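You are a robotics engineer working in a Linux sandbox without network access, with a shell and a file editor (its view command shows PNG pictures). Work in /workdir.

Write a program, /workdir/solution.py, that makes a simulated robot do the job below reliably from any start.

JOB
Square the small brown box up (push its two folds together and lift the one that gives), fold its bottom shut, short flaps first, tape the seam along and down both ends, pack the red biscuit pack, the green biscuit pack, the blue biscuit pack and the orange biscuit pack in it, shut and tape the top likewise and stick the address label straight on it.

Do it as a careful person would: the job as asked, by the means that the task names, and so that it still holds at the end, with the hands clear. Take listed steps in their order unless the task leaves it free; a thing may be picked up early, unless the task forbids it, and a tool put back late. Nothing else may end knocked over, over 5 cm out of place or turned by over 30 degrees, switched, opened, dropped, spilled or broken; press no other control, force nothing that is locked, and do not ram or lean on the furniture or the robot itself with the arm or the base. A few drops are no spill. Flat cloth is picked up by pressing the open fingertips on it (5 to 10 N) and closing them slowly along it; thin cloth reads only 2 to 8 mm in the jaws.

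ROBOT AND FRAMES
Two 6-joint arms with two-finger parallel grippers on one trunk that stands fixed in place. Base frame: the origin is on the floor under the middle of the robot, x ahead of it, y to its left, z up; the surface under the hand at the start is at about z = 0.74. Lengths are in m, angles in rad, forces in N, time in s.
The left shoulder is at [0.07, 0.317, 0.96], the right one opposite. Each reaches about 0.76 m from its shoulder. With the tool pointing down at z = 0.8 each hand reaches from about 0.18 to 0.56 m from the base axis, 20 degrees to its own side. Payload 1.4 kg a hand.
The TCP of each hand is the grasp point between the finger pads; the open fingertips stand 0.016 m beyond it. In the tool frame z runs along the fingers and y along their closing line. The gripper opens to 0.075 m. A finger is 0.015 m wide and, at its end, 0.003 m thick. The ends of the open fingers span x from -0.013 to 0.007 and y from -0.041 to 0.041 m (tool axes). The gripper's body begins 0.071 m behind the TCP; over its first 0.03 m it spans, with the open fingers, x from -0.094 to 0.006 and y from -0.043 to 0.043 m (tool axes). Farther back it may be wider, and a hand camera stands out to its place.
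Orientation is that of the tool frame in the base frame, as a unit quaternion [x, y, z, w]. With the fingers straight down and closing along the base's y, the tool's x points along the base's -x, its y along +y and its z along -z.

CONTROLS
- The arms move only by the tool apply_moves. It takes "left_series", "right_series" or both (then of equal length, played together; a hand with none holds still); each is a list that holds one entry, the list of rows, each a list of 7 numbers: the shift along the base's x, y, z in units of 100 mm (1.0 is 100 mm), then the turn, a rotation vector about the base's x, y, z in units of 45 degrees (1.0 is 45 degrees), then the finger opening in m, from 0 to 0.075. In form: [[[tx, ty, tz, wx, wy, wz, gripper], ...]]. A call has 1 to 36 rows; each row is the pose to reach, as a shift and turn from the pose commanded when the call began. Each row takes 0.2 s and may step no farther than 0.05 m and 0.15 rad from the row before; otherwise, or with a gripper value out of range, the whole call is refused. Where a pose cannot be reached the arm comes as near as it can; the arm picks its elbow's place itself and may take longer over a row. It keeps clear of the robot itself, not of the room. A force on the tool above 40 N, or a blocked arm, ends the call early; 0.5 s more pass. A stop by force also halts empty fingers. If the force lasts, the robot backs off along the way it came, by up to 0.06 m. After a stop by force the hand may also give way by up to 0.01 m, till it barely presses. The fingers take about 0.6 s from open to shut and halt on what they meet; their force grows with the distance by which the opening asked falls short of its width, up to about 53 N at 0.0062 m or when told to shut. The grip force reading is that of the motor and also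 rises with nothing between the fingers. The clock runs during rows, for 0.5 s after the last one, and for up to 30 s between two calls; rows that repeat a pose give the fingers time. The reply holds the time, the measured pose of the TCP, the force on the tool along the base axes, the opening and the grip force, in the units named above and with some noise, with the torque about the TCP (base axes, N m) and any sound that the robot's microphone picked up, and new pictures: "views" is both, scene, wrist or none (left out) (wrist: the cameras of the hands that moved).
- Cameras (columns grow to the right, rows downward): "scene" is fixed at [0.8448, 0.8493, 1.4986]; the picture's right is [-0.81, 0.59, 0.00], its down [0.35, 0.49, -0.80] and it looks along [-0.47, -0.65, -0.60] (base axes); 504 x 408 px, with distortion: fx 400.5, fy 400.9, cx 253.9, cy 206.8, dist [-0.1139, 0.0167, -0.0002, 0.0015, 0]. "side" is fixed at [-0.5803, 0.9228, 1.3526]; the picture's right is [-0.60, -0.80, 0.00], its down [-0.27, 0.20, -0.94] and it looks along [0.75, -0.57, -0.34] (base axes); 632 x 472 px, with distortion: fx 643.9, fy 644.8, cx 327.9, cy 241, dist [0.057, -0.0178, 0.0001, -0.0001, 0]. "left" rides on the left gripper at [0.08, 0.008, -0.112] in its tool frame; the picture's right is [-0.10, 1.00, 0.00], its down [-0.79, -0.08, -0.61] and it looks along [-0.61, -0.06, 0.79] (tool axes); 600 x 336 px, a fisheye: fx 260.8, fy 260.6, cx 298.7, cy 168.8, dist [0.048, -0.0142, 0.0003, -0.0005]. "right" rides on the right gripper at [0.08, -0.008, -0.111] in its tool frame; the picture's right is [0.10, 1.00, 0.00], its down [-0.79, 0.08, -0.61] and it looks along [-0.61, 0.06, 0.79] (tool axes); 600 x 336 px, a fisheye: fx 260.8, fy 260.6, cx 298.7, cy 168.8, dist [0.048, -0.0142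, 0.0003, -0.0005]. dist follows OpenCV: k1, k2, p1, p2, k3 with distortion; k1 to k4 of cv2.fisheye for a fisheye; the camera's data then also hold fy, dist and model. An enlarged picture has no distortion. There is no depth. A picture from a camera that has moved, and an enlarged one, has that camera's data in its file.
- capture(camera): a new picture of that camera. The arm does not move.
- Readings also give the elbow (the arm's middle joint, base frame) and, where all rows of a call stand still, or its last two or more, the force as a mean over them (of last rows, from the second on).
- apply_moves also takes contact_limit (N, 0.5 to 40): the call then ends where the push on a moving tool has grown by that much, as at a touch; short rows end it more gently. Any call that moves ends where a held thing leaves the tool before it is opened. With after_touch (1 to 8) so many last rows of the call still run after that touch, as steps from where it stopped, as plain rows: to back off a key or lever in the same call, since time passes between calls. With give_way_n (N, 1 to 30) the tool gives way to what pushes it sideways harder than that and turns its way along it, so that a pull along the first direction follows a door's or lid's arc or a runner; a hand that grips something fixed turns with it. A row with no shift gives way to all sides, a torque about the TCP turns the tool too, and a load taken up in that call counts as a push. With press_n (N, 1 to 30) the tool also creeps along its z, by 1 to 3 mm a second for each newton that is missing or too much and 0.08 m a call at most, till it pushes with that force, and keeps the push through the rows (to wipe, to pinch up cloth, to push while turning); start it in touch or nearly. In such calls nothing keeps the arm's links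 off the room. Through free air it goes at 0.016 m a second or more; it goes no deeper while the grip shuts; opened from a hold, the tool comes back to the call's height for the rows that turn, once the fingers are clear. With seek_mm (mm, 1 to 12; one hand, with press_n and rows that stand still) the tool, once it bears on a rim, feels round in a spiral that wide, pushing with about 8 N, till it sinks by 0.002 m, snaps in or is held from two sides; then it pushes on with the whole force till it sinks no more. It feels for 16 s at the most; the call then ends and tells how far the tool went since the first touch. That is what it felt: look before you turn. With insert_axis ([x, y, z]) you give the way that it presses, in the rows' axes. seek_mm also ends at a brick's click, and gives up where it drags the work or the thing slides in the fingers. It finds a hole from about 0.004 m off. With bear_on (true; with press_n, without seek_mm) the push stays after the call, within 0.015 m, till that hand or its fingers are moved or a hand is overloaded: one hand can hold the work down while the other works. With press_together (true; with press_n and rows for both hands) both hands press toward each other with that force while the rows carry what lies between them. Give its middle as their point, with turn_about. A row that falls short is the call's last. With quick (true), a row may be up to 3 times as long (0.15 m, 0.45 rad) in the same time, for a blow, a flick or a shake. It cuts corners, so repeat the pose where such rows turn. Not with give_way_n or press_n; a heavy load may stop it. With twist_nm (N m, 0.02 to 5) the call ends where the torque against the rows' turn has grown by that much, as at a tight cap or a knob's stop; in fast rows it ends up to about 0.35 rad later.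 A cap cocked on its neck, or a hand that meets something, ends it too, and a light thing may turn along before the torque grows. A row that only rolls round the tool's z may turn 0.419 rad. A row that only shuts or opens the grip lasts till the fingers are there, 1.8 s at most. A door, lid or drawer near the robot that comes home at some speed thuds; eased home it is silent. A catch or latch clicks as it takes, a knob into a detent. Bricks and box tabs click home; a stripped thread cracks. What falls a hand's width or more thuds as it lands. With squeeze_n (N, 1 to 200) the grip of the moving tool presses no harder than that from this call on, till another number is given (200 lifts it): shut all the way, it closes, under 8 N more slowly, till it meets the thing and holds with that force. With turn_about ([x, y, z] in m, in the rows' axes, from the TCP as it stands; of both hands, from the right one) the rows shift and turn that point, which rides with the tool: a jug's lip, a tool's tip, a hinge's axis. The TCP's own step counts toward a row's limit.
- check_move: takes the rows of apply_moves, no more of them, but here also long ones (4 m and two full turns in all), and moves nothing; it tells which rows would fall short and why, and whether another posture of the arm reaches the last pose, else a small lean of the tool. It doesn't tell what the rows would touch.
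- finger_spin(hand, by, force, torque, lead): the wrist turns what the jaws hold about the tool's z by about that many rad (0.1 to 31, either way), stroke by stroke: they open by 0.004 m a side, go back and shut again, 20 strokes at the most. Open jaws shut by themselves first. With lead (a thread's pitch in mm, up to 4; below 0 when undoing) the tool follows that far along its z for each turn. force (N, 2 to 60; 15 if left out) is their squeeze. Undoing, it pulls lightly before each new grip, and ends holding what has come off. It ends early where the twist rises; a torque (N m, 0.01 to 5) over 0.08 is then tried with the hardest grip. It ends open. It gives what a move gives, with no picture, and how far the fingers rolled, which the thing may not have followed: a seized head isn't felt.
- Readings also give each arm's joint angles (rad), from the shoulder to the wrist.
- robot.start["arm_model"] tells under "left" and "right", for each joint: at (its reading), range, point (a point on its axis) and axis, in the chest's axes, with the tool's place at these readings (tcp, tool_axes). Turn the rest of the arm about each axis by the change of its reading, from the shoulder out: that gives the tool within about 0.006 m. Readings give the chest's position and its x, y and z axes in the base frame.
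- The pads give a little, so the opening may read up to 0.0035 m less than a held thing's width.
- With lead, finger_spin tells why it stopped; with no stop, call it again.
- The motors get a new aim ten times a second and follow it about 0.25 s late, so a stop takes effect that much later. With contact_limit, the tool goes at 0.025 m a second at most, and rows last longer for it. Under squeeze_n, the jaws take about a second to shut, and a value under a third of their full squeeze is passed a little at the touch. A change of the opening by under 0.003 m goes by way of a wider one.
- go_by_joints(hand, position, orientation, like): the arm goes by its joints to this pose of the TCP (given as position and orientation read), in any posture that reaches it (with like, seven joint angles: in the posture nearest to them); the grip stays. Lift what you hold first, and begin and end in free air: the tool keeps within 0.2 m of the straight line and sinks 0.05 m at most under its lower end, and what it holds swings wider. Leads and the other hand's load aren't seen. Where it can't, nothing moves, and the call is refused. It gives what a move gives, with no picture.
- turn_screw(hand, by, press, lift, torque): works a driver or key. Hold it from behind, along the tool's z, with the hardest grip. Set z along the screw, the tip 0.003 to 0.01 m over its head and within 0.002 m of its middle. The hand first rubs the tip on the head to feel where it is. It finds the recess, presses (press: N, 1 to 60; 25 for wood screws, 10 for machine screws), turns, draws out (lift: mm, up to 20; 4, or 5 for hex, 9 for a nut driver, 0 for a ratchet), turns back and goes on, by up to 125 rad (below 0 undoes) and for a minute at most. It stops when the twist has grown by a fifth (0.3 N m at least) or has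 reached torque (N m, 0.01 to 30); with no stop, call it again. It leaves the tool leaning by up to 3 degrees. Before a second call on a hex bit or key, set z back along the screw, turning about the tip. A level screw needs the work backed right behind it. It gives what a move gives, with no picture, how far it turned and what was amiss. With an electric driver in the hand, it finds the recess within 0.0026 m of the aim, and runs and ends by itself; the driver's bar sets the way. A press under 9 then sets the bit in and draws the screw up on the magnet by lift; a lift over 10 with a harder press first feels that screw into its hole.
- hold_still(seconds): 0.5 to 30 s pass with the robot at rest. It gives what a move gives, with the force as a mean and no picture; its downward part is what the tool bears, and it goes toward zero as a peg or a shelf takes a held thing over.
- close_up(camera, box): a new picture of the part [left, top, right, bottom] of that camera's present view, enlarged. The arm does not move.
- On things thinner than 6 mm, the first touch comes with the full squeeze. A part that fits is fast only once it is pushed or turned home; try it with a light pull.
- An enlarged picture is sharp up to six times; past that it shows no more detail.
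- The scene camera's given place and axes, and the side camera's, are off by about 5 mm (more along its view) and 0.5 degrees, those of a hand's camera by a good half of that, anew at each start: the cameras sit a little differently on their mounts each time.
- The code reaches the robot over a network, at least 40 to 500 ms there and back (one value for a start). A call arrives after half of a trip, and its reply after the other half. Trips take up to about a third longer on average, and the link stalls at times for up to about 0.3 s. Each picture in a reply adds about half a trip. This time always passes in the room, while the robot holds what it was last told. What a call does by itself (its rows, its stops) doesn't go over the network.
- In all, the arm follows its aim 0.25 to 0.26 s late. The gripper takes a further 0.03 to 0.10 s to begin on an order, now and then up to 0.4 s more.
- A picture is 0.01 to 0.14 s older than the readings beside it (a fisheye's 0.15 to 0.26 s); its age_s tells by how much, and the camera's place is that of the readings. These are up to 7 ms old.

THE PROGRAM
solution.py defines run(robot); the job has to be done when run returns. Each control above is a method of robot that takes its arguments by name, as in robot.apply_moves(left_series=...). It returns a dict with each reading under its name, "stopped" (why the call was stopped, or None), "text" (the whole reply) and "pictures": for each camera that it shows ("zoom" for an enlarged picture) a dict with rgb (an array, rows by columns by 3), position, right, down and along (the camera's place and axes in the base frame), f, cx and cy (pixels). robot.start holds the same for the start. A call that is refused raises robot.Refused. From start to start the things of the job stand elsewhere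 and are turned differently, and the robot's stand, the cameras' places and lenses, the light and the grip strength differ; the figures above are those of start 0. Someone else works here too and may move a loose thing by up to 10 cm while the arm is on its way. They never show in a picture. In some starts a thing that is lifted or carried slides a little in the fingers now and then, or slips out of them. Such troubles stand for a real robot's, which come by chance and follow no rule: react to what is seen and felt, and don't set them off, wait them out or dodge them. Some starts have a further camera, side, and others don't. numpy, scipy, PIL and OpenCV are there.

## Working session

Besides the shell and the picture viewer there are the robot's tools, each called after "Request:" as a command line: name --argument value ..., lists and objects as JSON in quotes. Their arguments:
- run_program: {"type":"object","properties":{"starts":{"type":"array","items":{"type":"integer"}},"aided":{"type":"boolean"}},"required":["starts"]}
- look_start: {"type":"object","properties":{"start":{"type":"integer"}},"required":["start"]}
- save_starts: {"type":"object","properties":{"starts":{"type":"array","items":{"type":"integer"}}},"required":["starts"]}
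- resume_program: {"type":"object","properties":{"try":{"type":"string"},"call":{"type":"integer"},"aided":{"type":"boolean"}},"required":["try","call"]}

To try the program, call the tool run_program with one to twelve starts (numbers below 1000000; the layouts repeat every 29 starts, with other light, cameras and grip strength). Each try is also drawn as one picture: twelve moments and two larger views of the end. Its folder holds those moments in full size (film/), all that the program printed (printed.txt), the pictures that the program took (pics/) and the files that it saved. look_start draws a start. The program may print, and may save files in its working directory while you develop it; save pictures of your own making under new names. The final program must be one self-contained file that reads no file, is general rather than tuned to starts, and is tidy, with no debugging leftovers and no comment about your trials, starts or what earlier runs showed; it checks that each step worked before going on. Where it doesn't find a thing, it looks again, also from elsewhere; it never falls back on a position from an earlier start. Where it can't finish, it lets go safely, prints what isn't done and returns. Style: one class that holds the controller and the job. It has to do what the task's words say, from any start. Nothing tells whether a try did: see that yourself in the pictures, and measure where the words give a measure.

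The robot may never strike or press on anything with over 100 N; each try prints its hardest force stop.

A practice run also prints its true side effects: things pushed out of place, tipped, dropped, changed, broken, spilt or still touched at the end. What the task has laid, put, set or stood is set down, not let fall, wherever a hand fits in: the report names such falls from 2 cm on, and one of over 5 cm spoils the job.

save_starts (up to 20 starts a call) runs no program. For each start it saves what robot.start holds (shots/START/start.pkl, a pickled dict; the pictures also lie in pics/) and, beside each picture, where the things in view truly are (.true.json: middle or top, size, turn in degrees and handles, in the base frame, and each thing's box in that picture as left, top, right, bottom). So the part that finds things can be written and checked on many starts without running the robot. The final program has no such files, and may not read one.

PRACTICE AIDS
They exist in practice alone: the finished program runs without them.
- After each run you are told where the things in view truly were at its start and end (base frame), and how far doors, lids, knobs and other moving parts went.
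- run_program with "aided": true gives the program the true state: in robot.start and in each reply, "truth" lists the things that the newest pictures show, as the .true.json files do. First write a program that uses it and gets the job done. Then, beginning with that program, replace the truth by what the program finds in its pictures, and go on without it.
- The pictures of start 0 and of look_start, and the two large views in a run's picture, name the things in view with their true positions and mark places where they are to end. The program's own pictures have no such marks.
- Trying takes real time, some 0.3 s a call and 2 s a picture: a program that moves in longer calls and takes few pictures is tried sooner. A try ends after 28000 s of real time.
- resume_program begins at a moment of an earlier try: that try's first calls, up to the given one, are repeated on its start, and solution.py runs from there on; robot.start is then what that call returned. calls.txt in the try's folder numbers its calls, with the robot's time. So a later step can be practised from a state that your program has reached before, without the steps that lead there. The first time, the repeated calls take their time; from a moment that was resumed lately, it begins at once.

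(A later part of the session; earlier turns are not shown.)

```bash
cd /workdir && cat src/10_base.py src/40_start.py src/50_box.py
```

```text
"""Square up the small brown box, tape its bottom, pack it, tape its top and label it.

Lengths are in m and forces in N. Angles are in degrees, joint angles in rad.
A hand's way is a list of (position, axes, opening, force); a None or a missing entry keeps its value.
"""
import re
from contextlib import suppress
from functools import lru_cache, partial
from itertools import product
from types import SimpleNamespace

import cv2
import numpy as np
from scipy.ndimage import map_coordinates
from scipy.spatial.transform import Rotation

EX, EY, UP = np.eye(3)
FLAT = np.array([1.0, 1.0, 0.0])
ZERO = np.zeros(3)
DEG = np.pi / 180


def rot(vector):
    return cv2.Rodrigues(np.asarray(vector, float) * DEG)[0]


def rx(angle):
    return rot(angle * EX)


def ry(angle):
    return rot(angle * EY)


def rz(angle):
    return rot(angle * UP)


def turn_of(axes):
    return Rotation.from_matrix(axes).as_rotvec() / DEG


def sin(angle):
    return np.sin(angle * DEG)


def cos(angle):
    return np.cos(angle * DEG)


def norm(vector):
    return np.linalg.norm(vector, axis=-1)


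def unit(vector):
    return vector / (norm(vector)[..., None] + 1e-12)


def heading(vector):
    return np.arctan2(vector[1], vector[0]) / DEG


def wrap(angle, period=360):
    return (angle + period / 2) % period - period / 2


def aim(yaw=0.0, tilt=0.0):
    """Tool axes with the fingers down, tilted towards the heading yaw."""
    return rz(yaw) @ ry(180 - tilt)


def inward(arm, tilt, forward=0.0):
    """Tool axes with the fingers down, tilted towards the other hand and then forward."""
    return ry(-forward) @ rx(-arm.side * tilt) @ aim()


def by_tip(axes, tip, y=0.0, z=0.016):
    """The tool pose that puts its point (0, y, z) at tip."""
    return tip - y * axes[:, 1] - z * axes[:, 2], axes


class Packer:
    """The controller and the job. A step that cannot be done raises RuntimeError."""

    # The arms: joint ranges, stiffness (N m / rad) and the lag that friction causes.
    LOW = np.array([-2.583, -1.536, 0.33, -1.536, 0.035, -2.059])
    HIGH = np.array([3.019, 2.059, 3.054, 1.536, 3.107, 2.059])
    STIFFNESS = np.array([80.0, 80.0, 80.0, 10.0, 10.0, 10.0])
    LAG = np.array([0.35, 1.12, 1.15, 1.35, 1.0, 1.05]) * DEG
    HAND = np.array([[0.044, 0, 0.1664], [0.0455, 0, 0.1645]])  # wrist to TCP, as read and as seen
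    PLAY = np.array([0.17, 0.08, 0.06, 0.14, 0.25, 0.25])

    CALIBRATION = [(-10, -10, 130, 35, 65, -25), (-10, 35, 100, 75, 30, 5), (40, 50, 40, 75, 85, -95),
                   (60, 20, 115, 55, 145, -75), (85, 30, 85, 65, 140, 105)]

    TABLE = 0.74
    CARD, FLAP, SLOT = 0.0035, 0.075, 0.004
    ROLLER = np.array([0.2345, -0.0345, 0])  # in the gun's frame: x along the handle, z towards the hub
    NOISE = 3.0  # px, of one edge point
    SURE = 0.55  # the share of its edges by which a thing counts as seen
    ON_TABLE = (0.008, 0.008, 0.0005, 3, 0.2, 0.2)
    LOOSE = (0.008, 0.008, 0.004, 3, 2, 2)
    IN_HAND = (0.004, 0.004, 0.004, 3, 3, 3)
    PACKS = {"red": (8, 12), "green": (110, 45), "blue": (218, 35), "orange": (30, 8)}  # hue and its leeway
    STATES = {"flat": dict(lying=-1, rack=-88), "tube": dict(lying=-1, rack=-12), "standing": dict(rack=-8),
              "upright": dict(lower=90), "shut": dict(upper=[90] * 4), "lying": dict(lying=1, upper=[90] * 4)}
    SHAPES = {
        **dict.fromkeys(PACKS, [((0, 0, 0), (0.05, 0.098, 0.038))]),
        "pack board": [((0, 0, 0), (0.2, 0.28, 0.008))],
        "tape board": [((0, 0, 0), (0.34, 0.3, 0.008))],
        "label": [((0, 0, 0), (0.114, 0.076, 0.0001))],
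        "feeder": [((0, 0, 0), (0.114, 0.076, 0.0001)), ((0.03, 0, -0.038), (0.108, 0.118, 0.073))],
        "gun": [((0.007, 0, 0), (0.122, 0.02, 0.031)), ((0.131, 0.028, 0), (0.104, 0.048)),
                ((0.131, 0.028, 0), (0.073, 0.05)), (ROLLER, (0.024, 0.052)),
                ((0, 0, -0.028), ((0.06, 0.043), (0.06, -0.011), (0.238, -0.032), (0.241, -0.025), (0.163, 0.043), 0.002))],
    }

    def __init__(self, robot):
        self.robot = robot
        self.reply = robot.start
        self.random = np.random.default_rng(0)
        self.lenses = dict(robot.start["pictures"])
        self.fixed = [name for name in ("scene", "side") if name in self.lenses]
        self.left, self.right = self.arms = [
            SimpleNamespace(name=name, side=side, aim=(None, None, 0.075, ZERO), load=None, lever=ZERO)
            for name, side in (("left", 1), ("right", -1))]
        self.known, self.slots, self.doubt = {}, {}, np.zeros((0, 0))
        self.things, self.shapes, self.heard, self.retaken, self.gun_home = {}, dict(self.SHAPES), [], [], None
        for arm in self.arms:
            self.assume(arm.name + " joints", [0, 0.4, 0.1, 0.7, 0, 0], [0.9, 0.7, 0.7, 2.2, 2.2, 3.2])
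            self.assume(arm.name + " foot", [0.003, -0.001, 0, 0, -0.6, 0], [0.009, 0.003, 0.003, 0.3, 0.5, 0.1])
            self.assume(arm.name + " play", np.zeros(6), self.PLAY)
            self.assume(arm.name, [0, 0.001, -0.001, 0, 0, 0], [0.002, 0.002, 0.003] + [0.2] * 3)
            self.adopt(arm)
        for name in self.fixed:
            self.assume(name, np.zeros(6), [0.004, 0.004, 0.008] + [0.35] * 3)

    def assume(self, name, mean, spread):
        """Set what is believed of a thing or an error, and forget what was seen of it."""
        if name not in self.slots:
            self.slots[name] = len(self.doubt) + np.arange(len(mean))
            self.doubt = np.pad(self.doubt, (0, len(mean)))
        slots = self.slots[name]
        self.known[name] = np.array(mean, float)
        self.doubt[slots], self.doubt[:, slots] = 0, 0
        self.doubt[slots, slots] = np.square(spread)

    # ------------------------------------------------------------------ arm model

    def forward(self, arm, q, known=None):
        """TCP, tool axes and the places of shoulder, elbow and wrist joints; with known errors, the true ones."""
        q, foot, swing = q / DEG, np.array([0.06, 0.3 * arm.side, 0.96]), np.eye(3)
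        if known:
            q = q + known[arm.name + " joints"] + known[arm.name + " play"]
            foot, swing = foot + known[arm.name + " foot"][:3], rot(known[arm.name + " foot"][3:])
        swing = swing @ rz(-arm.side * q[0])
        shoulder = foot + 0.02 * swing[:, 0]
        elbow = shoulder + swing @ ry(q[1]) @ [0, 0, 0.264]
        wrist = elbow + swing @ ry(q[1] + q[2]) @ [-0.06, 0, 0.245]
        pitch = swing @ ry(q[1] + q[2] + q[3] - 90)
        knuckle = wrist + 0.0739 * pitch[:, 0]
        axes = pitch @ rz(arm.side * (q[4] - 90)) @ rx(-arm.side * q[5]) @ ry(90)
        return knuckle + axes @ self.HAND[1 if known else 0], axes, (shoulder, elbow, wrist, knuckle)

    def inverse(self, arm, p, axes):
        """The joint readings at which the tool truly has this pose, and how far they stay inside their ranges."""
        foot = self.known[arm.name + " foot"]
        w = (p - axes @ self.HAND[1] - [0.06, 0.3 * arm.side, 0.96] - foot[:3]) @ rot(foot[3:])
        local = rz(-heading(w)) @ rot(-foot[3:]) @ axes
        yaw = np.arcsin(np.clip(local[1, 2], -1, 1))
        pitch = np.arctan2(-local[2, 2], local[0, 2])
        rest = (ry(pitch / DEG) @ rz(yaw / DEG)).T @ local
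        out, high = norm(w[:2]) - 0.02 - 0.0739 * np.cos(pitch), w[2] + 0.0739 * np.sin(pitch)
        upper, lower, span = 0.264, 0.25224, np.hypot(out, high)
        bend = np.arccos(np.clip((span ** 2 - upper ** 2 - lower ** 2) / (2 * upper * lower), -1, 1))
        lift = np.arctan2(out, high) - np.arctan2(lower * np.sin(bend), upper + lower * np.cos(bend))
        bend += 0.24017
        q = np.array([-arm.side * heading(w) * DEG, lift, bend, pitch + np.pi / 2 - lift - bend,
                      np.pi / 2 + arm.side * yaw, -arm.side * np.arctan2(rest[1, 0], -rest[2, 0])])
        q -= (self.known[arm.name + " joints"] + self.known[arm.name + " play"]) * DEG
        return q, min((q - self.LOW).min(), (self.HIGH - q).min())

    def torques(self, arm, q, force, lever):
        """Joint torques that push with force at the point lever (tool axes)."""
        p, axes, (shoulder, elbow, wrist, knuckle) = self.forward(arm, q)
        across = rz(-arm.side * q[0] / DEG)[:, 1]
        spin = np.array([-arm.side * UP, across, across, across,
                         arm.side * np.cross(unit(knuckle - wrist), across), -arm.side * axes[:, 2]])
        pivots = np.array([[0.06, 0.3 * arm.side, 0.96], shoulder, elbow, wrist, knuckle, knuckle])
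        return (spin * np.cross(p + axes @ lever - pivots, force)).sum(1)

    def joints(self, arm):
        return np.delete(self.reply[arm.name + "_joint angles"], 2)

    def pose(self, arm):
        """Where the tool is, by the readings and the errors that the cameras found."""
        return self.forward(arm, self.joints(arm), self.known)[:2]

    def reading(self, arm):
        return (np.array(self.reply[arm.name + "_position"]),
                Rotation.from_quat(self.reply[arm.name + "_orientation"]).as_matrix())

    def width(self, arm):
        return self.reply[arm.name + "_width"]

    def body(self, arm, q, width):
        """The arm and its hand as balls (x, y, z, radius)."""
        p, axes, (shoulder, elbow, wrist, knuckle) = self.forward(arm, q, self.known)
        hand = [np.linspace((-0.044, 0, -0.115, 0.032), (-0.044, 0, -0.166, 0.034), 4),
                np.linspace((0, 0, -0.118, 0.007), (0.07, 0, -0.118, 0.007), 7),
                np.linspace((-0.008, -0.032, -0.064, 0.01), (-0.008, 0.032, -0.064, 0.01), 7)]
        hand += [np.linspace((-0.008, y, -0.084, 0.014), (-0.081, y, -0.084, 0.014), 6)
                 for y in (-0.03, -0.01, 0.01, 0.03)]
        hand += [np.linspace((0.003, s * (width / 2 + 0.002), 0.013, 0.003),
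                             (x, s * (width / 2 + 0.011), -0.055, 0.011), 12)
                 for s in (-1, 1) for x in (-0.003, -0.02, -0.037, -0.055, -0.085)]
        hand = np.vstack(hand + [(0.087, 0, -0.118, 0.018)])
        hand[:, :3] = p + hand[:, :3] @ axes.T
        across = rz(-arm.side * q[0] / DEG)[:, 1]
        crook = elbow + 0.05 * np.cross(unit(wrist - elbow), across)
        motor = knuckle + 0.06 * np.cross(unit(knuckle - wrist), across)
        links = [np.linspace((*a, 0.043), (*b, 0.038), n) for a, b, n in
                 ((shoulder, elbow, 12), (crook, wrist, 12), (wrist, knuckle, 3), (knuckle, motor, 3))]
        return np.vstack([hand] + links)

    # ------------------------------------------------------------------ moving

    def call(self, control, **arguments):
        reply = getattr(self.robot, control)(**arguments)
        if "left_position" in reply:
            self.reply = reply
        self.heard += re.findall(r"\b(?:rip|snap)\b", reply["text"])
        return reply

    def adopt(self, arm):
        """After a stop the robot's command is the measured pose."""
        arm.sent = self.reading(arm)
        arm.course = self.joints(arm)
        arm.trend = np.zeros(6)
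        arm.aim = (*self.pose(arm), arm.aim[2], ZERO)

    def sync(self, arm, p, axes):
        """Go by joints, after which the robot's command is known."""
        q = self.inverse(arm, p, axes)[0]
        sent = self.forward(arm, q)[:2]
        self.call("go_by_joints", hand=arm.name, position=sent[0].tolist(),
                  orientation=Rotation.from_matrix(sent[1]).as_quat().tolist())
        arm.sent, arm.course, arm.trend = sent, q, np.zeros(6)
        arm.aim = (p, axes, arm.aim[2], ZERO)

    @staticmethod
    def blend(a, b, share):
        return (a[0] + share * (b[0] - a[0]), rot(share * turn_of(b[1] @ a[1].T)) @ a[1],
                *(u + share * (v - u) for u, v in zip(a[2:], b[2:])))

    def refine(self, legs, step, turn):
        """Cut the legs (one list of the hands' waypoints for each moment) into short rows."""
        rows = []
        for before, after in zip(legs, legs[1:]):
            need = max(max(norm(b[0] - a[0]) / step, norm(turn_of(b[1] @ a[1].T)) / turn,
                           *(norm(v - u) / 3 for u, v in zip(a[3:], b[3:]))) for a, b in zip(before, after))
            count = max(1, int(np.ceil(need - 1e-6)))
            rows += [[self.blend(a, b, (i + 1) / count) for a, b in zip(before, after)] for i in range(count)]
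        return rows

    def command(self, arm, p, axes, grip, force):
        """The pose to command so that the soft joints reach p and axes and push with force."""
        q = self.inverse(arm, *self.easy(arm, p, axes, 0.02))[0]
        torque = self.torques(arm, q, force, arm.lever)
        if arm.load:
            torque += self.torques(arm, q, arm.load[0] * UP, arm.load[1])
        arm.trend = np.clip(arm.trend + (q - arm.course) / (0.15 * DEG), -1, 1)
        arm.course = q
        q = np.clip(q + self.LAG * arm.trend + torque / self.STIFFNESS, self.LOW + 0.01, self.HIGH - 0.01)
        return (*self.forward(arm, q)[:2], grip)

    def move(self, left=None, right=None, step=0.025, turn=4.6, hold=0, **options):
        """Play the hands' ways together."""
        arms, ways = zip(*[(arm, way if isinstance(way, list) else [way])
                           for arm, way in zip(self.arms, (left, right)) if way is not None])
        legs = [[arm.aim for arm in arms]]
        for i in range(max(map(len, ways))):
            legs.append([tuple(old if new is None else new
                               for old, new in zip(last, (*way[min(i, len(way) - 1)], *[None] * 4)))
                         for last, way in zip(legs[-1], ways)])
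        path = self.refine(legs, step, turn)
        rows = [[self.command(arm, *point) for arm, point in zip(arms, row)] for row in path + path[-1:] * hold]
        rows = self.refine([[(*arm.sent, arm.aim[2]) for arm in arms]] + rows, 0.048, 8.3)
        for arm, point in zip(arms, legs[-1]):
            arm.aim = point
        while rows:
            series = np.array([[[*(p - arm.sent[0]) * 10, *turn_of(axes @ arm.sent[1].T) / 45, np.clip(grip, 0, 0.075)]
                                for arm, (p, axes, grip) in zip(arms, row)] for row in rows[:36]])
            count = int(np.argmax(np.append(norm(series[..., 3:6]).max(1) > 3.6, True)))
            reply = self.call("apply_moves", **options,
                              **{arm.name + "_series": [series[:count, i].tolist()] for i, arm in enumerate(arms)})
            for arm, point in zip(arms, rows[count - 1]):
                arm.sent = point[:2]
            rows = rows[count:]
            if reply["stopped"] or "out of reach" in reply["text"]:
                for arm in self.arms if reply["stopped"] else arms:
                    self.adopt(arm)
                raise RuntimeError(reply["stopped"] or "a pose is out of reach")

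    def go(self, arm, *way, **options):
        """Move one hand along its waypoints."""
        self.move(**{arm.name: list(way)}, **options)

    def both(self, ways, **options):
        """Move both hands; ways(arm) gives each one's waypoints."""
        self.move(*map(ways, self.arms), **options)
< truncated lines 312-339 >
...n self.arms:
            self.sync(arm, *self.aside(arm))

    def watch(self, arm):
        """The pose from which a hand's camera overlooks the middle of the table."""
        return np.array([0.28, 0.26 * arm.side, 1.0]), aim(-35 * arm.side, 25)

    def stand_back(self, arms=None):
        """Lift the hands clear and take them to their watching poses."""
        for arm in arms or self.arms:
            p, axes = arm.aim[:2]
            back = p - 0.03 * axes[:, 2]
            high = back * FLAT + max(back[2], 0.96) * UP
            self.go(arm, (back, None, None, ZERO), self.easy(arm, high, axes))
        for arm in arms or self.arms:
            self.swing(arm, *self.watch(arm))
            self.sync(arm, *self.watch(arm))

    def expect_box(self, at, yaw, lying=0, rack=0.0, upper=(0, 0, 0, 0), lower=0, loose=(3, 3, 3, 3), doubt=1.0):
        """The box stands on its lower flaps, or lies with its upper end towards (-1) or away from (1) the robot."""
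        height = self.CARD + 0.075 * cos(rack) if lying else 0.05 if lower else 0.048 + self.FLAP
        flat = abs(rack) > 80
        spread = np.array([0.008, 0.008, 0.001, 3, 0.4, 0.4]) * [doubt, doubt, 1, doubt, 1, 1]
        self.expect("box", [*at[:2], self.TABLE + height], yaw, ry(90 * lying), spread, [rack, *upper] + [lower] * 4,
                    [0.5] * 9 if flat else [1.5 if lower or min(upper) > 80 else 7, *loose] + [1.5] * 4)

    def review(self, *states):
        """Look for the box anew, in any of these states. Gives the number of the one that it is in."""
        at, yaw = self.known["box"][:3], self.known["box"][3]
        guesses = [partial(self.expect_box, at, yaw, **state) for state in states]
        best = self.choose(self.shots((*self.fixed, "left", "right"), at, 0.28), "box", guesses, 0.14, 40)
        if best is None:
            raise RuntimeError("cannot find the box")
        self.take_frame()
        return best

    def has_become(self, before, after):
        return self.review(self.STATES[before], self.STATES[after]) == 1

    def search_table(self, name, area, radius, turn):
        """Find a thing for the first time, near the pictures' area or else with all cameras."""
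        if self.find(area, name, radius, turn):
            return
        for arm in self.arms:
            self.sync(arm, *self.watch(arm))
        found = self.find(self.shots((*self.fixed, "left", "right"), self.known[name][:3], 0.35), name, 1.5 * radius, turn)
        self.park()
        if not found:
            raise RuntimeError(f"cannot find the {name}")

    def survey(self):
        """Find everything on the table."""
        self.park()
        area = self.shots(["scene"], np.array([0.48, -0.35, 0.78]), 0.26)
        self.expect("gun", (0.39, -0.3, 0.777), 5)
        self.search_table("gun", area, 0.16, 46)
        x, y = self.known["gun"][:2]
        self.expect("feeder", (x + 0.14, y - 0.135, 0.823))
        self.search_table("feeder", area, 0.12, 46)
        middle, frame = self.placed("feeder")
        self.expect("tape board", (middle + frame @ [-0.045, 0.08, 0]) * FLAT + 0.744 * UP, heading(frame[:, 0]))
        self.search_table("tape board", area, 0.03, 8)
        area = self.shots(["scene"], np.array([0.47, 0.06, 0.75]), 0.27)
        self.expect_box((0.47, 0.06), 0, -1, -88)
        self.search_table("box", area, 0.14, 180)
        area = self.shots(["scene"], np.array([0.47, 0.46, 0.77]), 0.24)
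        for name in self.PACKS:
            self.expect(name, (0.47, 0.46, 0.767))
            self.search_table(name, area, 0.2, 90)
        self.expect("pack board", [*np.mean([self.known[name][:2] for name in self.PACKS], 0), 0.744])
        self.search_table("pack board", area, 0.05, 90)

    def calibrate(self):
        """Look at the things from several postures, which tells the errors of arms and cameras."""
        self.survey()
        for arm in self.arms:
            good = 0
            for q in self.CALIBRATION:
                self.swing(arm, *self.forward(arm, np.array(q) * DEG, self.known)[:2])
                good += self.fit(self.shots([arm.name]), list(self.things), self.SURE) > self.SURE
            self.swing(arm, *self.watch(arm))
            if good < 3:
                raise RuntimeError(f"cannot calibrate the {arm.name} arm")
        right = self.outline(self.solids("tape board", self.known))[0][:, 1].max()
        left = self.outline(self.solids("pack board", self.known))[0][:, 1].min()
        self.corridor = right, left
        self.spot = np.array([0.43, max(min(0.03, left - 0.2), right + 0.16), 0])
        self.taping_yaw = 60 + 100 * max(0, self.spot[1] - 0.03)

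    # ------------------------------------------------------------------ squaring and turning the box

    def drag(self, top, shift, turn, tilt, forward, depth, push, skew=0.0):
        """Move the box over the table with a fingertip of each hand on its top."""
        def way(arm, share, height, force=0):
            spoke = rz(skew + turn * (share - 0.5)) @ EY * 0.088 * arm.side
            axes = rz(turn * (share - 0.5) * (0.5 if forward else 1)) @ inward(arm, tilt, forward)
            along = unit(shift + np.cross(turn * DEG * UP, spoke))
            return *by_tip(axes, top + share * shift + spoke + height * UP), 0, force * (push[0] * along - push[1] * UP)

        self.both(lambda arm: way(arm, 0, 0.04))
        self.both(lambda arm: way(arm, 0, -depth), step=0.012)
        self.both(lambda arm: [way(arm, share, -depth, 1) for share in np.linspace(0, 1, 7)], step=0.012, turn=2.9)
        self.both(lambda arm: way(arm, 1, 0.05))

    def slide(self):
        """Bring the flat blank between the boards, with the fold that gives to the right."""
        right, left = self.corridor
        goal = np.array([self.known["tape board"][0] - 0.1,
                         right + 0.186 + np.clip((left - right - 0.372) / 2 + 0.005, 0.04, 0.055), 0])
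        for _ in range(10):
            self.come_to("box", ("scene", "left", "right"), lambda: self.both(lambda arm: (
                *by_tip(inward(arm, 15), self.known["box"][:3] + [-0.03, 0.11 * arm.side, 0.09]), 0)))
            middle, yaw = self.known["box"][:3] * FLAT, wrap(self.known["box"][3])
            if abs(yaw) < 4 and norm(goal - middle) < 0.012:
                return
            turn = -np.clip(yaw, -50, 50)
            shift = goal - middle + EY * (abs(yaw + turn) > 10) * ((left + right) / 2 - goal[1])
            self.drag(middle + 0.752 * UP, shift, turn, 15, 0, 0.008, (3, 1))
            self.expect_box(middle + shift, yaw + turn, -1, -88)
        raise RuntimeError("the blank does not slide into place")

    def square(self):
        """Push the folds together, lift the one that gives, and fold it past square so that it stays there."""
        self.slide()
        left, right, yaw = self.left, self.right, self.known["box"][3]
        frame = rz(yaw)
        out, middle = -frame[:, 1], self.known["box"][:3] * FLAT + self.TABLE * UP
        stop, stop_axes = by_tip(frame @ inward(left, 25), middle - 0.199 * out)
        cradle, axes = by_tip(frame @ inward(right, 15), middle + 0.196 * out + 0.011 * UP, -0.0075)
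        self.move((stop + 0.05 * UP, stop_axes, 0), (cradle + 0.05 * UP, axes, 0.015))
        self.move([(stop + 0.015 * UP,), (stop - 0.008 * UP,)], [(cradle + 0.015 * UP,), (cradle - 0.016 * UP,)],
                  step=0.008)
        self.go(right, (right.aim[0] - 0.03 * out,), step=0.008)
        for arm, force in ((left, 3 * out - 5 * UP), (right, -5 * out - 3 * UP)):
            arm.aim = (self.pose(arm)[0], *arm.aim[1:3], force)
            arm.course = self.inverse(arm, *arm.aim[:2])[0]
        self.move((None, None, None, 10 * out - 6 * UP), (None, None, None, -10 * out - 3 * UP), hold=1)
        stop, pivot = self.pose(left)[0], self.pose(right)[0] - 0.15 * out - 0.005 * UP
        self.go(right, (right.aim[0] + 0.025 * UP, None, None, -10 * out), step=0.006)
        for force in (15, 19, 22, 25, 28):
            self.move((None, None, None, force * out - 6 * UP), (None, None, None, -force * out), hold=1)
            if self.opened((stop + pivot + 0.15 * out) / 2, yaw):
                break
        else:
            self.move((None, None, None, 8 * out - 6 * UP), (pivot + 0.15 * out, None, None, -8 * out), step=0.006)
            raise RuntimeError("the fold does not give")

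        def fold(angle, force):
            tilt = np.interp(angle, [20, 88, 150], [15, 40, 50])
            return pivot + 0.15 * (cos(angle) * out + sin(angle) * UP), frame @ inward(right, tilt), None, force

        steps = [(20, 10, 0), (30, 6, 0), (45, 3.5, 0.5), (60, 2.5, 1.5), (75, 2, 3), (88, 2, 4)]
        self.move([(None, None, None, min(push, 4) * out - 4 * UP) for _, push, _ in steps],
                  [fold(angle, -push * out - down * UP) for angle, push, down in steps], step=0.01)
        # The wall leans far out in the next fold, so the tube is first pushed away from the packs.
        shift = 0.06 * out
        self.go(left, (stop + 0.008 * UP, None, None, 3 * out), step=0.004)
        self.move((stop + 0.008 * UP + shift,), (right.aim[0] + shift, None, None, -2 * out - 3 * UP), step=0.008)
        stop, pivot = stop + shift, pivot + shift
        self.go(left, (stop + 0.03 * UP - 0.008 * out, None, None, ZERO), (stop - 0.03 * out + 0.1 * UP,),
                (stop - 0.17 * out + 0.17 * UP,), step=0.015)
        over = 148
        self.go(right, *[fold(angle, -(over - angle) / 30 * (out + UP) - 2.5 * UP) for angle in np.linspace(88, over, 8)],
                step=0.012, hold=2)
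        self.go(right, *[fold(angle, -2 * UP) for angle in np.linspace(over, 88, 8)], step=0.012)
        top = right.aim[0]
        self.go(right, (top + 0.02 * UP + 0.01 * out, None, None, ZERO), (top + 0.04 * UP + 0.08 * out,), step=0.012)
        self.expect_box(pivot - 0.11 * out, yaw, -1, -6)
        self.see("box")
        if abs(self.known["box"][6]) > 26:
            raise RuntimeError("the box does not stay square")

    def opened(self, middle, yaw):
        """Whether the pushed blank's layers have parted."""
        self.expect("box", [*middle[:2], 0.758], yaw, ry(-90), (0.004, 0.004, 0.004, 1, 1, 2),
                    [-84] + [0] * 8, [4] + [0.5] * 8)
        return self.glance("box") and self.known["box"][6] > -83

    def tip(self, lying, x, ahead, low=0.0, skew=0.0, **state):
        """Pinch both ends off centre and lift, so that the side facing the robot turns up."""
        def way(arm, point, yaw, forward, gap, force=0.0, lift=0.0):
            axes = rz(arm.side * max(arm.side * yaw, -3)) @ inward(arm, 55, forward)
            out = arm.side * rz(yaw)[:, 1]
            point = point - arm.side * skew * rz(yaw) @ ry((50 - forward) * 90 / 55) @ UP
            return *by_tip(axes, point + (0.1135 + gap) * out, -0.003 * arm.side), 0, lift * UP - force * out

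        def pinch():
            return self.known["box"][:3] - ahead * rz(self.known["box"][3])[:, 0] - low * UP, self.known["box"][3]

        self.come_to("box", ("scene", "left", "right"), lambda: self.both(
            lambda arm: way(arm, pinch()[0] + 0.1 * UP, pinch()[1], 20, 0.05)))
        (start, yaw), middle, rack = pinch(), *self.known["box"][[2, 6]]
        self.expect_box((x + low, self.spot[1]), 0, lying, rack / 2, **state)
        end = np.array([x, self.spot[1], self.known["box"][2] + ahead])
        height = self.TABLE + np.hypot(end[2] - self.TABLE, middle - self.TABLE) + 0.015
        up = (start + rz(yaw)[:, 0] * (x - start[0])) * FLAT + height * UP
        self.both(lambda arm: way(arm, start, yaw, 50, 0.025), hold=2)
        self.both(lambda arm: [way(arm, start, yaw, 50, -0.003, force) for force in (0, 3)], step=0.006)
        self.both(lambda arm: [way(arm, start + (up - start) * [share, share, sin(90 * share)], yaw, 50 - 55 * share,
                                   -0.003, 3, 0.5) for share in (0.25, 0.5, 0.75, 1)], step=0.01, hold=2)
        self.both(lambda arm: [way(arm, up + share * (end - up) * FLAT, yaw * (1 - share), -5, -0.003, 3, 0.5)
                               for share in (0.33, 0.67, 1)], step=0.008, turn=2.3, hold=2)
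        self.both(lambda arm: [way(arm, end, 0, -5, gap, force) for gap, force in ((-0.003, 3), (-0.003, 0), (0.04, 0))],
                  step=0.008)
        self.see("box")

    def stand_up(self):
        """Stand the lying tube on its top flaps. The right hand pinches higher, which keeps the tube square."""
        for _ in range(3):
            middle, (yaw, _, _, rack) = self.known["box"][:3], self.known["box"][3:7]
            shift = np.clip(middle, [0.33, self.spot[1] - 0.08, 0], [0.46, self.spot[1] + 0.1, 1]) - middle
            if abs(yaw) < 10 and norm(shift) < 0.01:
                break
            top = middle + (0.075 * cos(rack) + self.CARD) * UP + 0.075 * sin(rack) * rz(yaw)[:, 1]
            self.drag(top, 1.2 * shift, -1.2 * yaw, 25, 20, 0.002, (1, 1.5))
            self.expect_box(middle + shift, 0, -1, rack, doubt=2.5)
            self.see("box")
        self.tip(0, 0.43, 0.03, skew=0.009)

    def swivel(self, middle, yaw, shift, turn):
        """Turn the filled box by pushing its long walls at opposite ends."""
        def way(arm, share, gap, up=0.0, force=0.0):
            frame = rz(yaw + share * turn)
            tip = middle + share * shift + arm.side * frame @ [0.081 + gap, 0.08 * np.sign(turn), 0] + (0.02 + up) * UP
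            axes = rz((yaw + share * turn - 90) / 2) @ inward(arm, 32, 20)
            return *by_tip(axes, tip), 0, -force * arm.side * frame[:, 0]

        self.both(lambda arm: way(arm, 0, 0.02, 0.08))
        self.both(lambda arm: [way(arm, 0, 0.02), way(arm, 0, 0)], step=0.015)
        self.both(lambda arm: [way(arm, share, 0, 0, 1.5) for share in np.linspace(0, 1, 5)], step=0.008, hold=1)
        self.both(lambda arm: [way(arm, 1, 0.02), way(arm, 1, 0.02, 0.1)])

    def turn_box(self, goal):
        """Turn the shut box on the table to that yaw."""
        for _ in range(5):
            middle, yaw = self.known["box"][:3], self.known["box"][3]
            shift = (self.spot - middle) * FLAT
            if abs(goal - yaw) < 7 and norm(shift) < (0.06 if self.lower else 0.03):
                return
            if self.lower:
                self.swivel(middle, yaw, shift, goal - yaw)
            else:
                turn = np.clip(1.2 * (goal - yaw) + 6 * np.sign(goal - yaw), -70, 70)
                self.drag(middle + 0.05 * UP, shift, turn, 25, 20, 0.002, (1, 1.5), max(0, yaw + turn / 2 - 35))
            self.see_flaps([89] * 4, [1] * 4, True, middle + 0.8 * shift, yaw + 0.85 * np.clip(goal - yaw, -60, 60), 2.5)
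        raise RuntimeError("the box does not turn")

    def lay_down(self):
        self.turn_box(0)
        self.tip(1, 0.43, 0.055, 0.015, upper=[90] * 4, loose=[1] * 4)

    def set_upright(self):
        self.tip(0, 0.4, 0.05, lower=90)
        self.swing(self.right, *self.watch(self.right))
```

```bash
cd /workdir && sed -n 296,329p src/10_base.py; cat src/20_vision.py src/25_shapes.py; sed -n 1,14p src/40_start.py
```

```text
                              **{arm.name + "_series": [series[:count, i].tolist()] for i, arm in enumerate(arms)})
            for arm, point in zip(arms, rows[count - 1]):
                arm.sent = point[:2]
            rows = rows[count:]
            if reply["stopped"] or "out of reach" in reply["text"]:
                for arm in self.arms if reply["stopped"] else arms:
                    self.adopt(arm)
                raise RuntimeError(reply["stopped"] or "a pose is out of reach")

    def go(self, arm, *way, **options):
        """Move one hand along its waypoints."""
        self.move(**{arm.name: list(way)}, **options)

    def both(self, ways, **options):
        """Move both hands; ways(arm) gives each one's waypoints."""
        self.move(*map(ways, self.arms), **options)

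    def swing(self, arm, p, axes, grip=None, **options):
        """Move one hand in a straight line in joint space."""
        a, b = self.inverse(arm, *arm.aim[:2])[0], self.inverse(arm, p, axes)[0]
        way = [(*self.forward(arm, q, self.known)[:2], grip, ZERO) for q in np.linspace(a, b, 7)[1:]]
        self.go(arm, *way, **{"turn": 7.5, "step": 0.04, **options})

    def easy(self, arm, p, axes, margin=0.05):
        """The pose, leaned as far as the ranges of elbow and wrist need."""
        for _ in range(14):
            q = self.inverse(arm, p, axes)[0]
            outward = max((self.LOW[2] - q[2]) / 4 + margin, q[3] - self.HIGH[3] + margin, 0) / DEG
            lean = outward or min(q[3] - self.LOW[3] - margin, 0) / DEG
            if abs(lean) < 0.1:
                break
            axes = rot(-np.clip(0.6 * lean, -3, 3) * rz(-arm.side * q[0] / DEG)[:, 1]) @ axes
        return p, axes

    # ------------------------------------------------------------------ cameras

    def picture(self, name, point=None, radius=0.15):
        """A picture of that camera, or an enlarged one of what lies within radius of point."""
        if point is None:
            shot = self.call("capture", camera=name)["pictures"][name]
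        else:
            lens = self.lenses[name]
            middle = self.project(lens, self.frame_of(lens), point)
            half = lens["f"] * radius / norm(point - lens["position"]) * np.array([1.2, 1.0])
            size = np.array(lens["rgb"].shape[1::-1])
            low = np.clip(middle - half, 0, size - 40)
            box = np.r_[low, np.clip(middle + half, low + 40, size)]
            shot = self.call("close_up", camera=name, box=box.astype(int).tolist())["pictures"]["zoom"]
        shot = dict(shot, name=name, joints={arm.name: self.joints(arm) for arm in self.arms},
                    widths={arm.name: self.width(arm) for arm in self.arms})
        for arm in self.arms:
            if arm.name == name:
                p, axes = self.forward(arm, self.joints(arm))[:2]
                place, frame = self.frame_of(shot)
                shot["mount"] = axes.T @ (place - p), axes.T @ frame
        return shot

    @staticmethod
    def frame_of(shot):
        return np.array(shot["position"]), np.column_stack([shot["right"], shot["down"], shot["along"]])

    def camera(self, shot, known=None):
        """Where the camera truly stood, by what is known of its errors."""
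        known, name = known or self.known, shot["name"]
        error = known[name]
        if name in self.fixed:
            place, frame = self.frame_of(shot)
            return place + self.frame_of(self.lenses[name])[1] @ error[:3], rot(error[3:]) @ frame
        p, axes = self.forward(getattr(self, name), shot["joints"][name], known)[:2]
        return p + axes @ (shot["mount"][0] + error[:3]), axes @ rot(error[3:]) @ shot["mount"][1]

    @staticmethod
    def project(shot, camera, points):
        x, y, z = np.moveaxis((points - camera[0]) @ camera[1], -1, 0)
        k = shot.get("dist")
        if shot.get("model") == "fisheye":
            r = np.hypot(x, y) + 1e-12
            t = np.minimum(np.arctan2(r, z), 1.7)
            scale = t * (1 + k[0] * t ** 2 + k[1] * t ** 4 + k[2] * t ** 6 + k[3] * t ** 8) / r
            x, y = x * scale, y * scale
        else:
            x, y = x / np.maximum(z, 0.01), y / np.maximum(z, 0.01)
            if shot.get("model") == "radial":
                r2 = np.minimum(x * x + y * y, 1.5)
                scale = 1 + k[0] * r2 + k[1] * r2 ** 2 + k[4] * r2 ** 3
                x, y = (x * scale + 2 * k[2] * x * y + k[3] * (r2 + 2 * x * x),
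                        y * scale + 2 * k[3] * x * y + k[2] * (r2 + 2 * y * y))
        return np.stack([shot["f"] * x + shot["cx"], shot.get("fy", shot["f"]) * y + shot["cy"]], -1)

    # ------------------------------------------------------------------ shapes

    def expect(self, name, middle, yaw=0.0, stance=np.eye(3), spread=ON_TABLE, more=(), more_spread=()):
        """Say where a thing should be. Its unknowns: middle, yaw, two tilts, then those of its shape."""
        self.things[name] = stance
        self.assume(name, [*middle, yaw, 0, 0, *more], [*spread, *more_spread])

    def placed(self, name, known=None):
        """The middle and the axes of a thing."""
        values = (known or self.known)[name]
        return values[:3], rz(values[3]) @ ry(values[4]) @ rx(values[5]) @ self.things[name]

    def solids(self, name, known):
        """A thing as prisms (middle, axes, size). A size is a diameter, two sides or corners, then a height."""
        middle, axes = self.placed(name, known)
        if name == "box":
            parts = self.panels(*known[name][6:])
        else:
            parts = [(np.array(part[0]), np.eye(3), part[1]) for part in self.shapes[name]]
        return [(middle + axes @ place, axes @ turn, size) for place, turn, size in parts]

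    def panels(self, rack, *flaps):
        """Walls and flaps (far, left, near, right; upper ones first). The seam runs along y."""
        panels = []
        across = rz(rack) @ EX
        for i, (place, along) in enumerate([(0.075 * across, EY), (0.11 * EY, -across),
                                            (-0.075 * across, -EY), (-0.11 * EY, across)]):
            axes = np.column_stack([np.cross(along, UP), along, UP])
            place = place + self.CARD / 2 * axes[:, 0]
            length, height = (0.15, 0.0445) if i % 2 else (0.22, 0.048)
            panels.append((place, axes, (self.CARD, length, 2 * height)))
            for end, angle in ((1, flaps[i]), (-1, flaps[i + 4])):
                turned = axes @ ry(-end * angle)
                panels.append((place + end * (height * UP + self.FLAP / 2 * turned[:, 2]), turned,
                               (self.CARD, length - self.SLOT, self.FLAP)))
        return panels

    @staticmethod
    @lru_cache(None)
    def prism(size):
        """A solid's edge points with points a little farther along, and its faces' normals and distances."""
        *plan, height = size
        if len(plan) == 1:
            angles = np.linspace(0, 360, int(plan[0] * 500), endpoint=False)
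            plan = np.c_[cos(angles), sin(angles)] * plan / 2
        elif len(plan) == 2:
            plan = np.array([(-1, -1), (1, -1), (1, 1), (-1, 1)]) * plan / 2
        corners, half = np.pad(plan, ((0, 0), (0, 1))), height / 2 * UP
        sides = np.roll(corners, -1, 0) - corners
        lines = [(corner + end, side) for corner, side in zip(corners, sides) for end in (-half, half)]
        lines += [(corner - half, 2 * half) for corner in corners if len(corners) < 8]
        points = [[start + (i + 0.5 + ahead) / count * line for ahead in (0, 0.01)]
                  for start, line in lines for count in [round(norm(line) / 0.008)] for i in range(count)]
        normals = unit(np.cross(sides, UP))
        return (np.array(points).swapaxes(0, 1), np.vstack([normals, UP, -UP]),
                np.r_[(normals * corners).sum(1), height / 2, height / 2])

    def outline(self, solids):
        return np.concatenate([middle + self.prism(size)[0] @ axes.T for middle, axes, size in solids], 1)

    def room(self, balls, but):
        """How far the balls stay from all things but that one."""
        gaps = [((balls[:, :3] - middle) @ axes @ self.prism(size)[1].T - self.prism(size)[2]).max(1) - balls[:, 3]
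                for name in self.things if name != but for middle, axes, size in self.solids(name, self.known)]
        return np.min(gaps)

    def in_sight(self, name, eye, alone=False):
        """Which of a thing's edge points no solid hides from the eye."""
        solids = self.solids(name, self.known)
        points = self.outline(solids)[0]
        owner = np.concatenate([np.full(self.prism(solid[2])[0].shape[1], i) for i, solid in enumerate(solids)])
        others = [solid for other in self.things if other != name and name != "label" and not alone
                  for solid in self.solids(other, self.known)]
        seen = np.ones(len(points), bool)
        if name == "box":  # a shut seam shows no edge
            x, _, z = ((points - self.placed(name)[0]) @ self.placed(name)[1]).T
            seen = (np.abs(x) > 0.012) | (np.where(z > 0, *self.known[name][[7, 11]]) < 86)
        for i, (middle, axes, size) in enumerate(solids + others):
            grow = np.where((owner == i) | (i >= len(solids)), -0.0002, 0.0005)[:, None]
            _, normals, distances = self.prism(size)
            rates = unit(eye - points) @ axes @ normals.T + 1e-9
            meets = (distances + grow - (points - middle) @ axes @ normals.T) / rates
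            seen &= np.where(rates < 0, meets, 0).max(1, initial=0) >= np.where(rates > 0, meets, np.inf).min(1)
        return seen

    # ------------------------------------------------------------------ getting ready

    @staticmethod
    def aside(arm):
        """The pose in which a hand hides the least from the fixed cameras."""
        return ((np.array([0.09, 0.58, 0.99]), aim(86, 12)) if arm.side > 0 else
                (np.array([0.25, -0.33, 1.02]), aim(-8, 15)))

    def park(self):
        for arm in self.arms:
            self.sync(arm, *self.aside(arm))

    def watch(self, arm):
        """The pose from which a hand's camera overlooks the middle of the table."""
```

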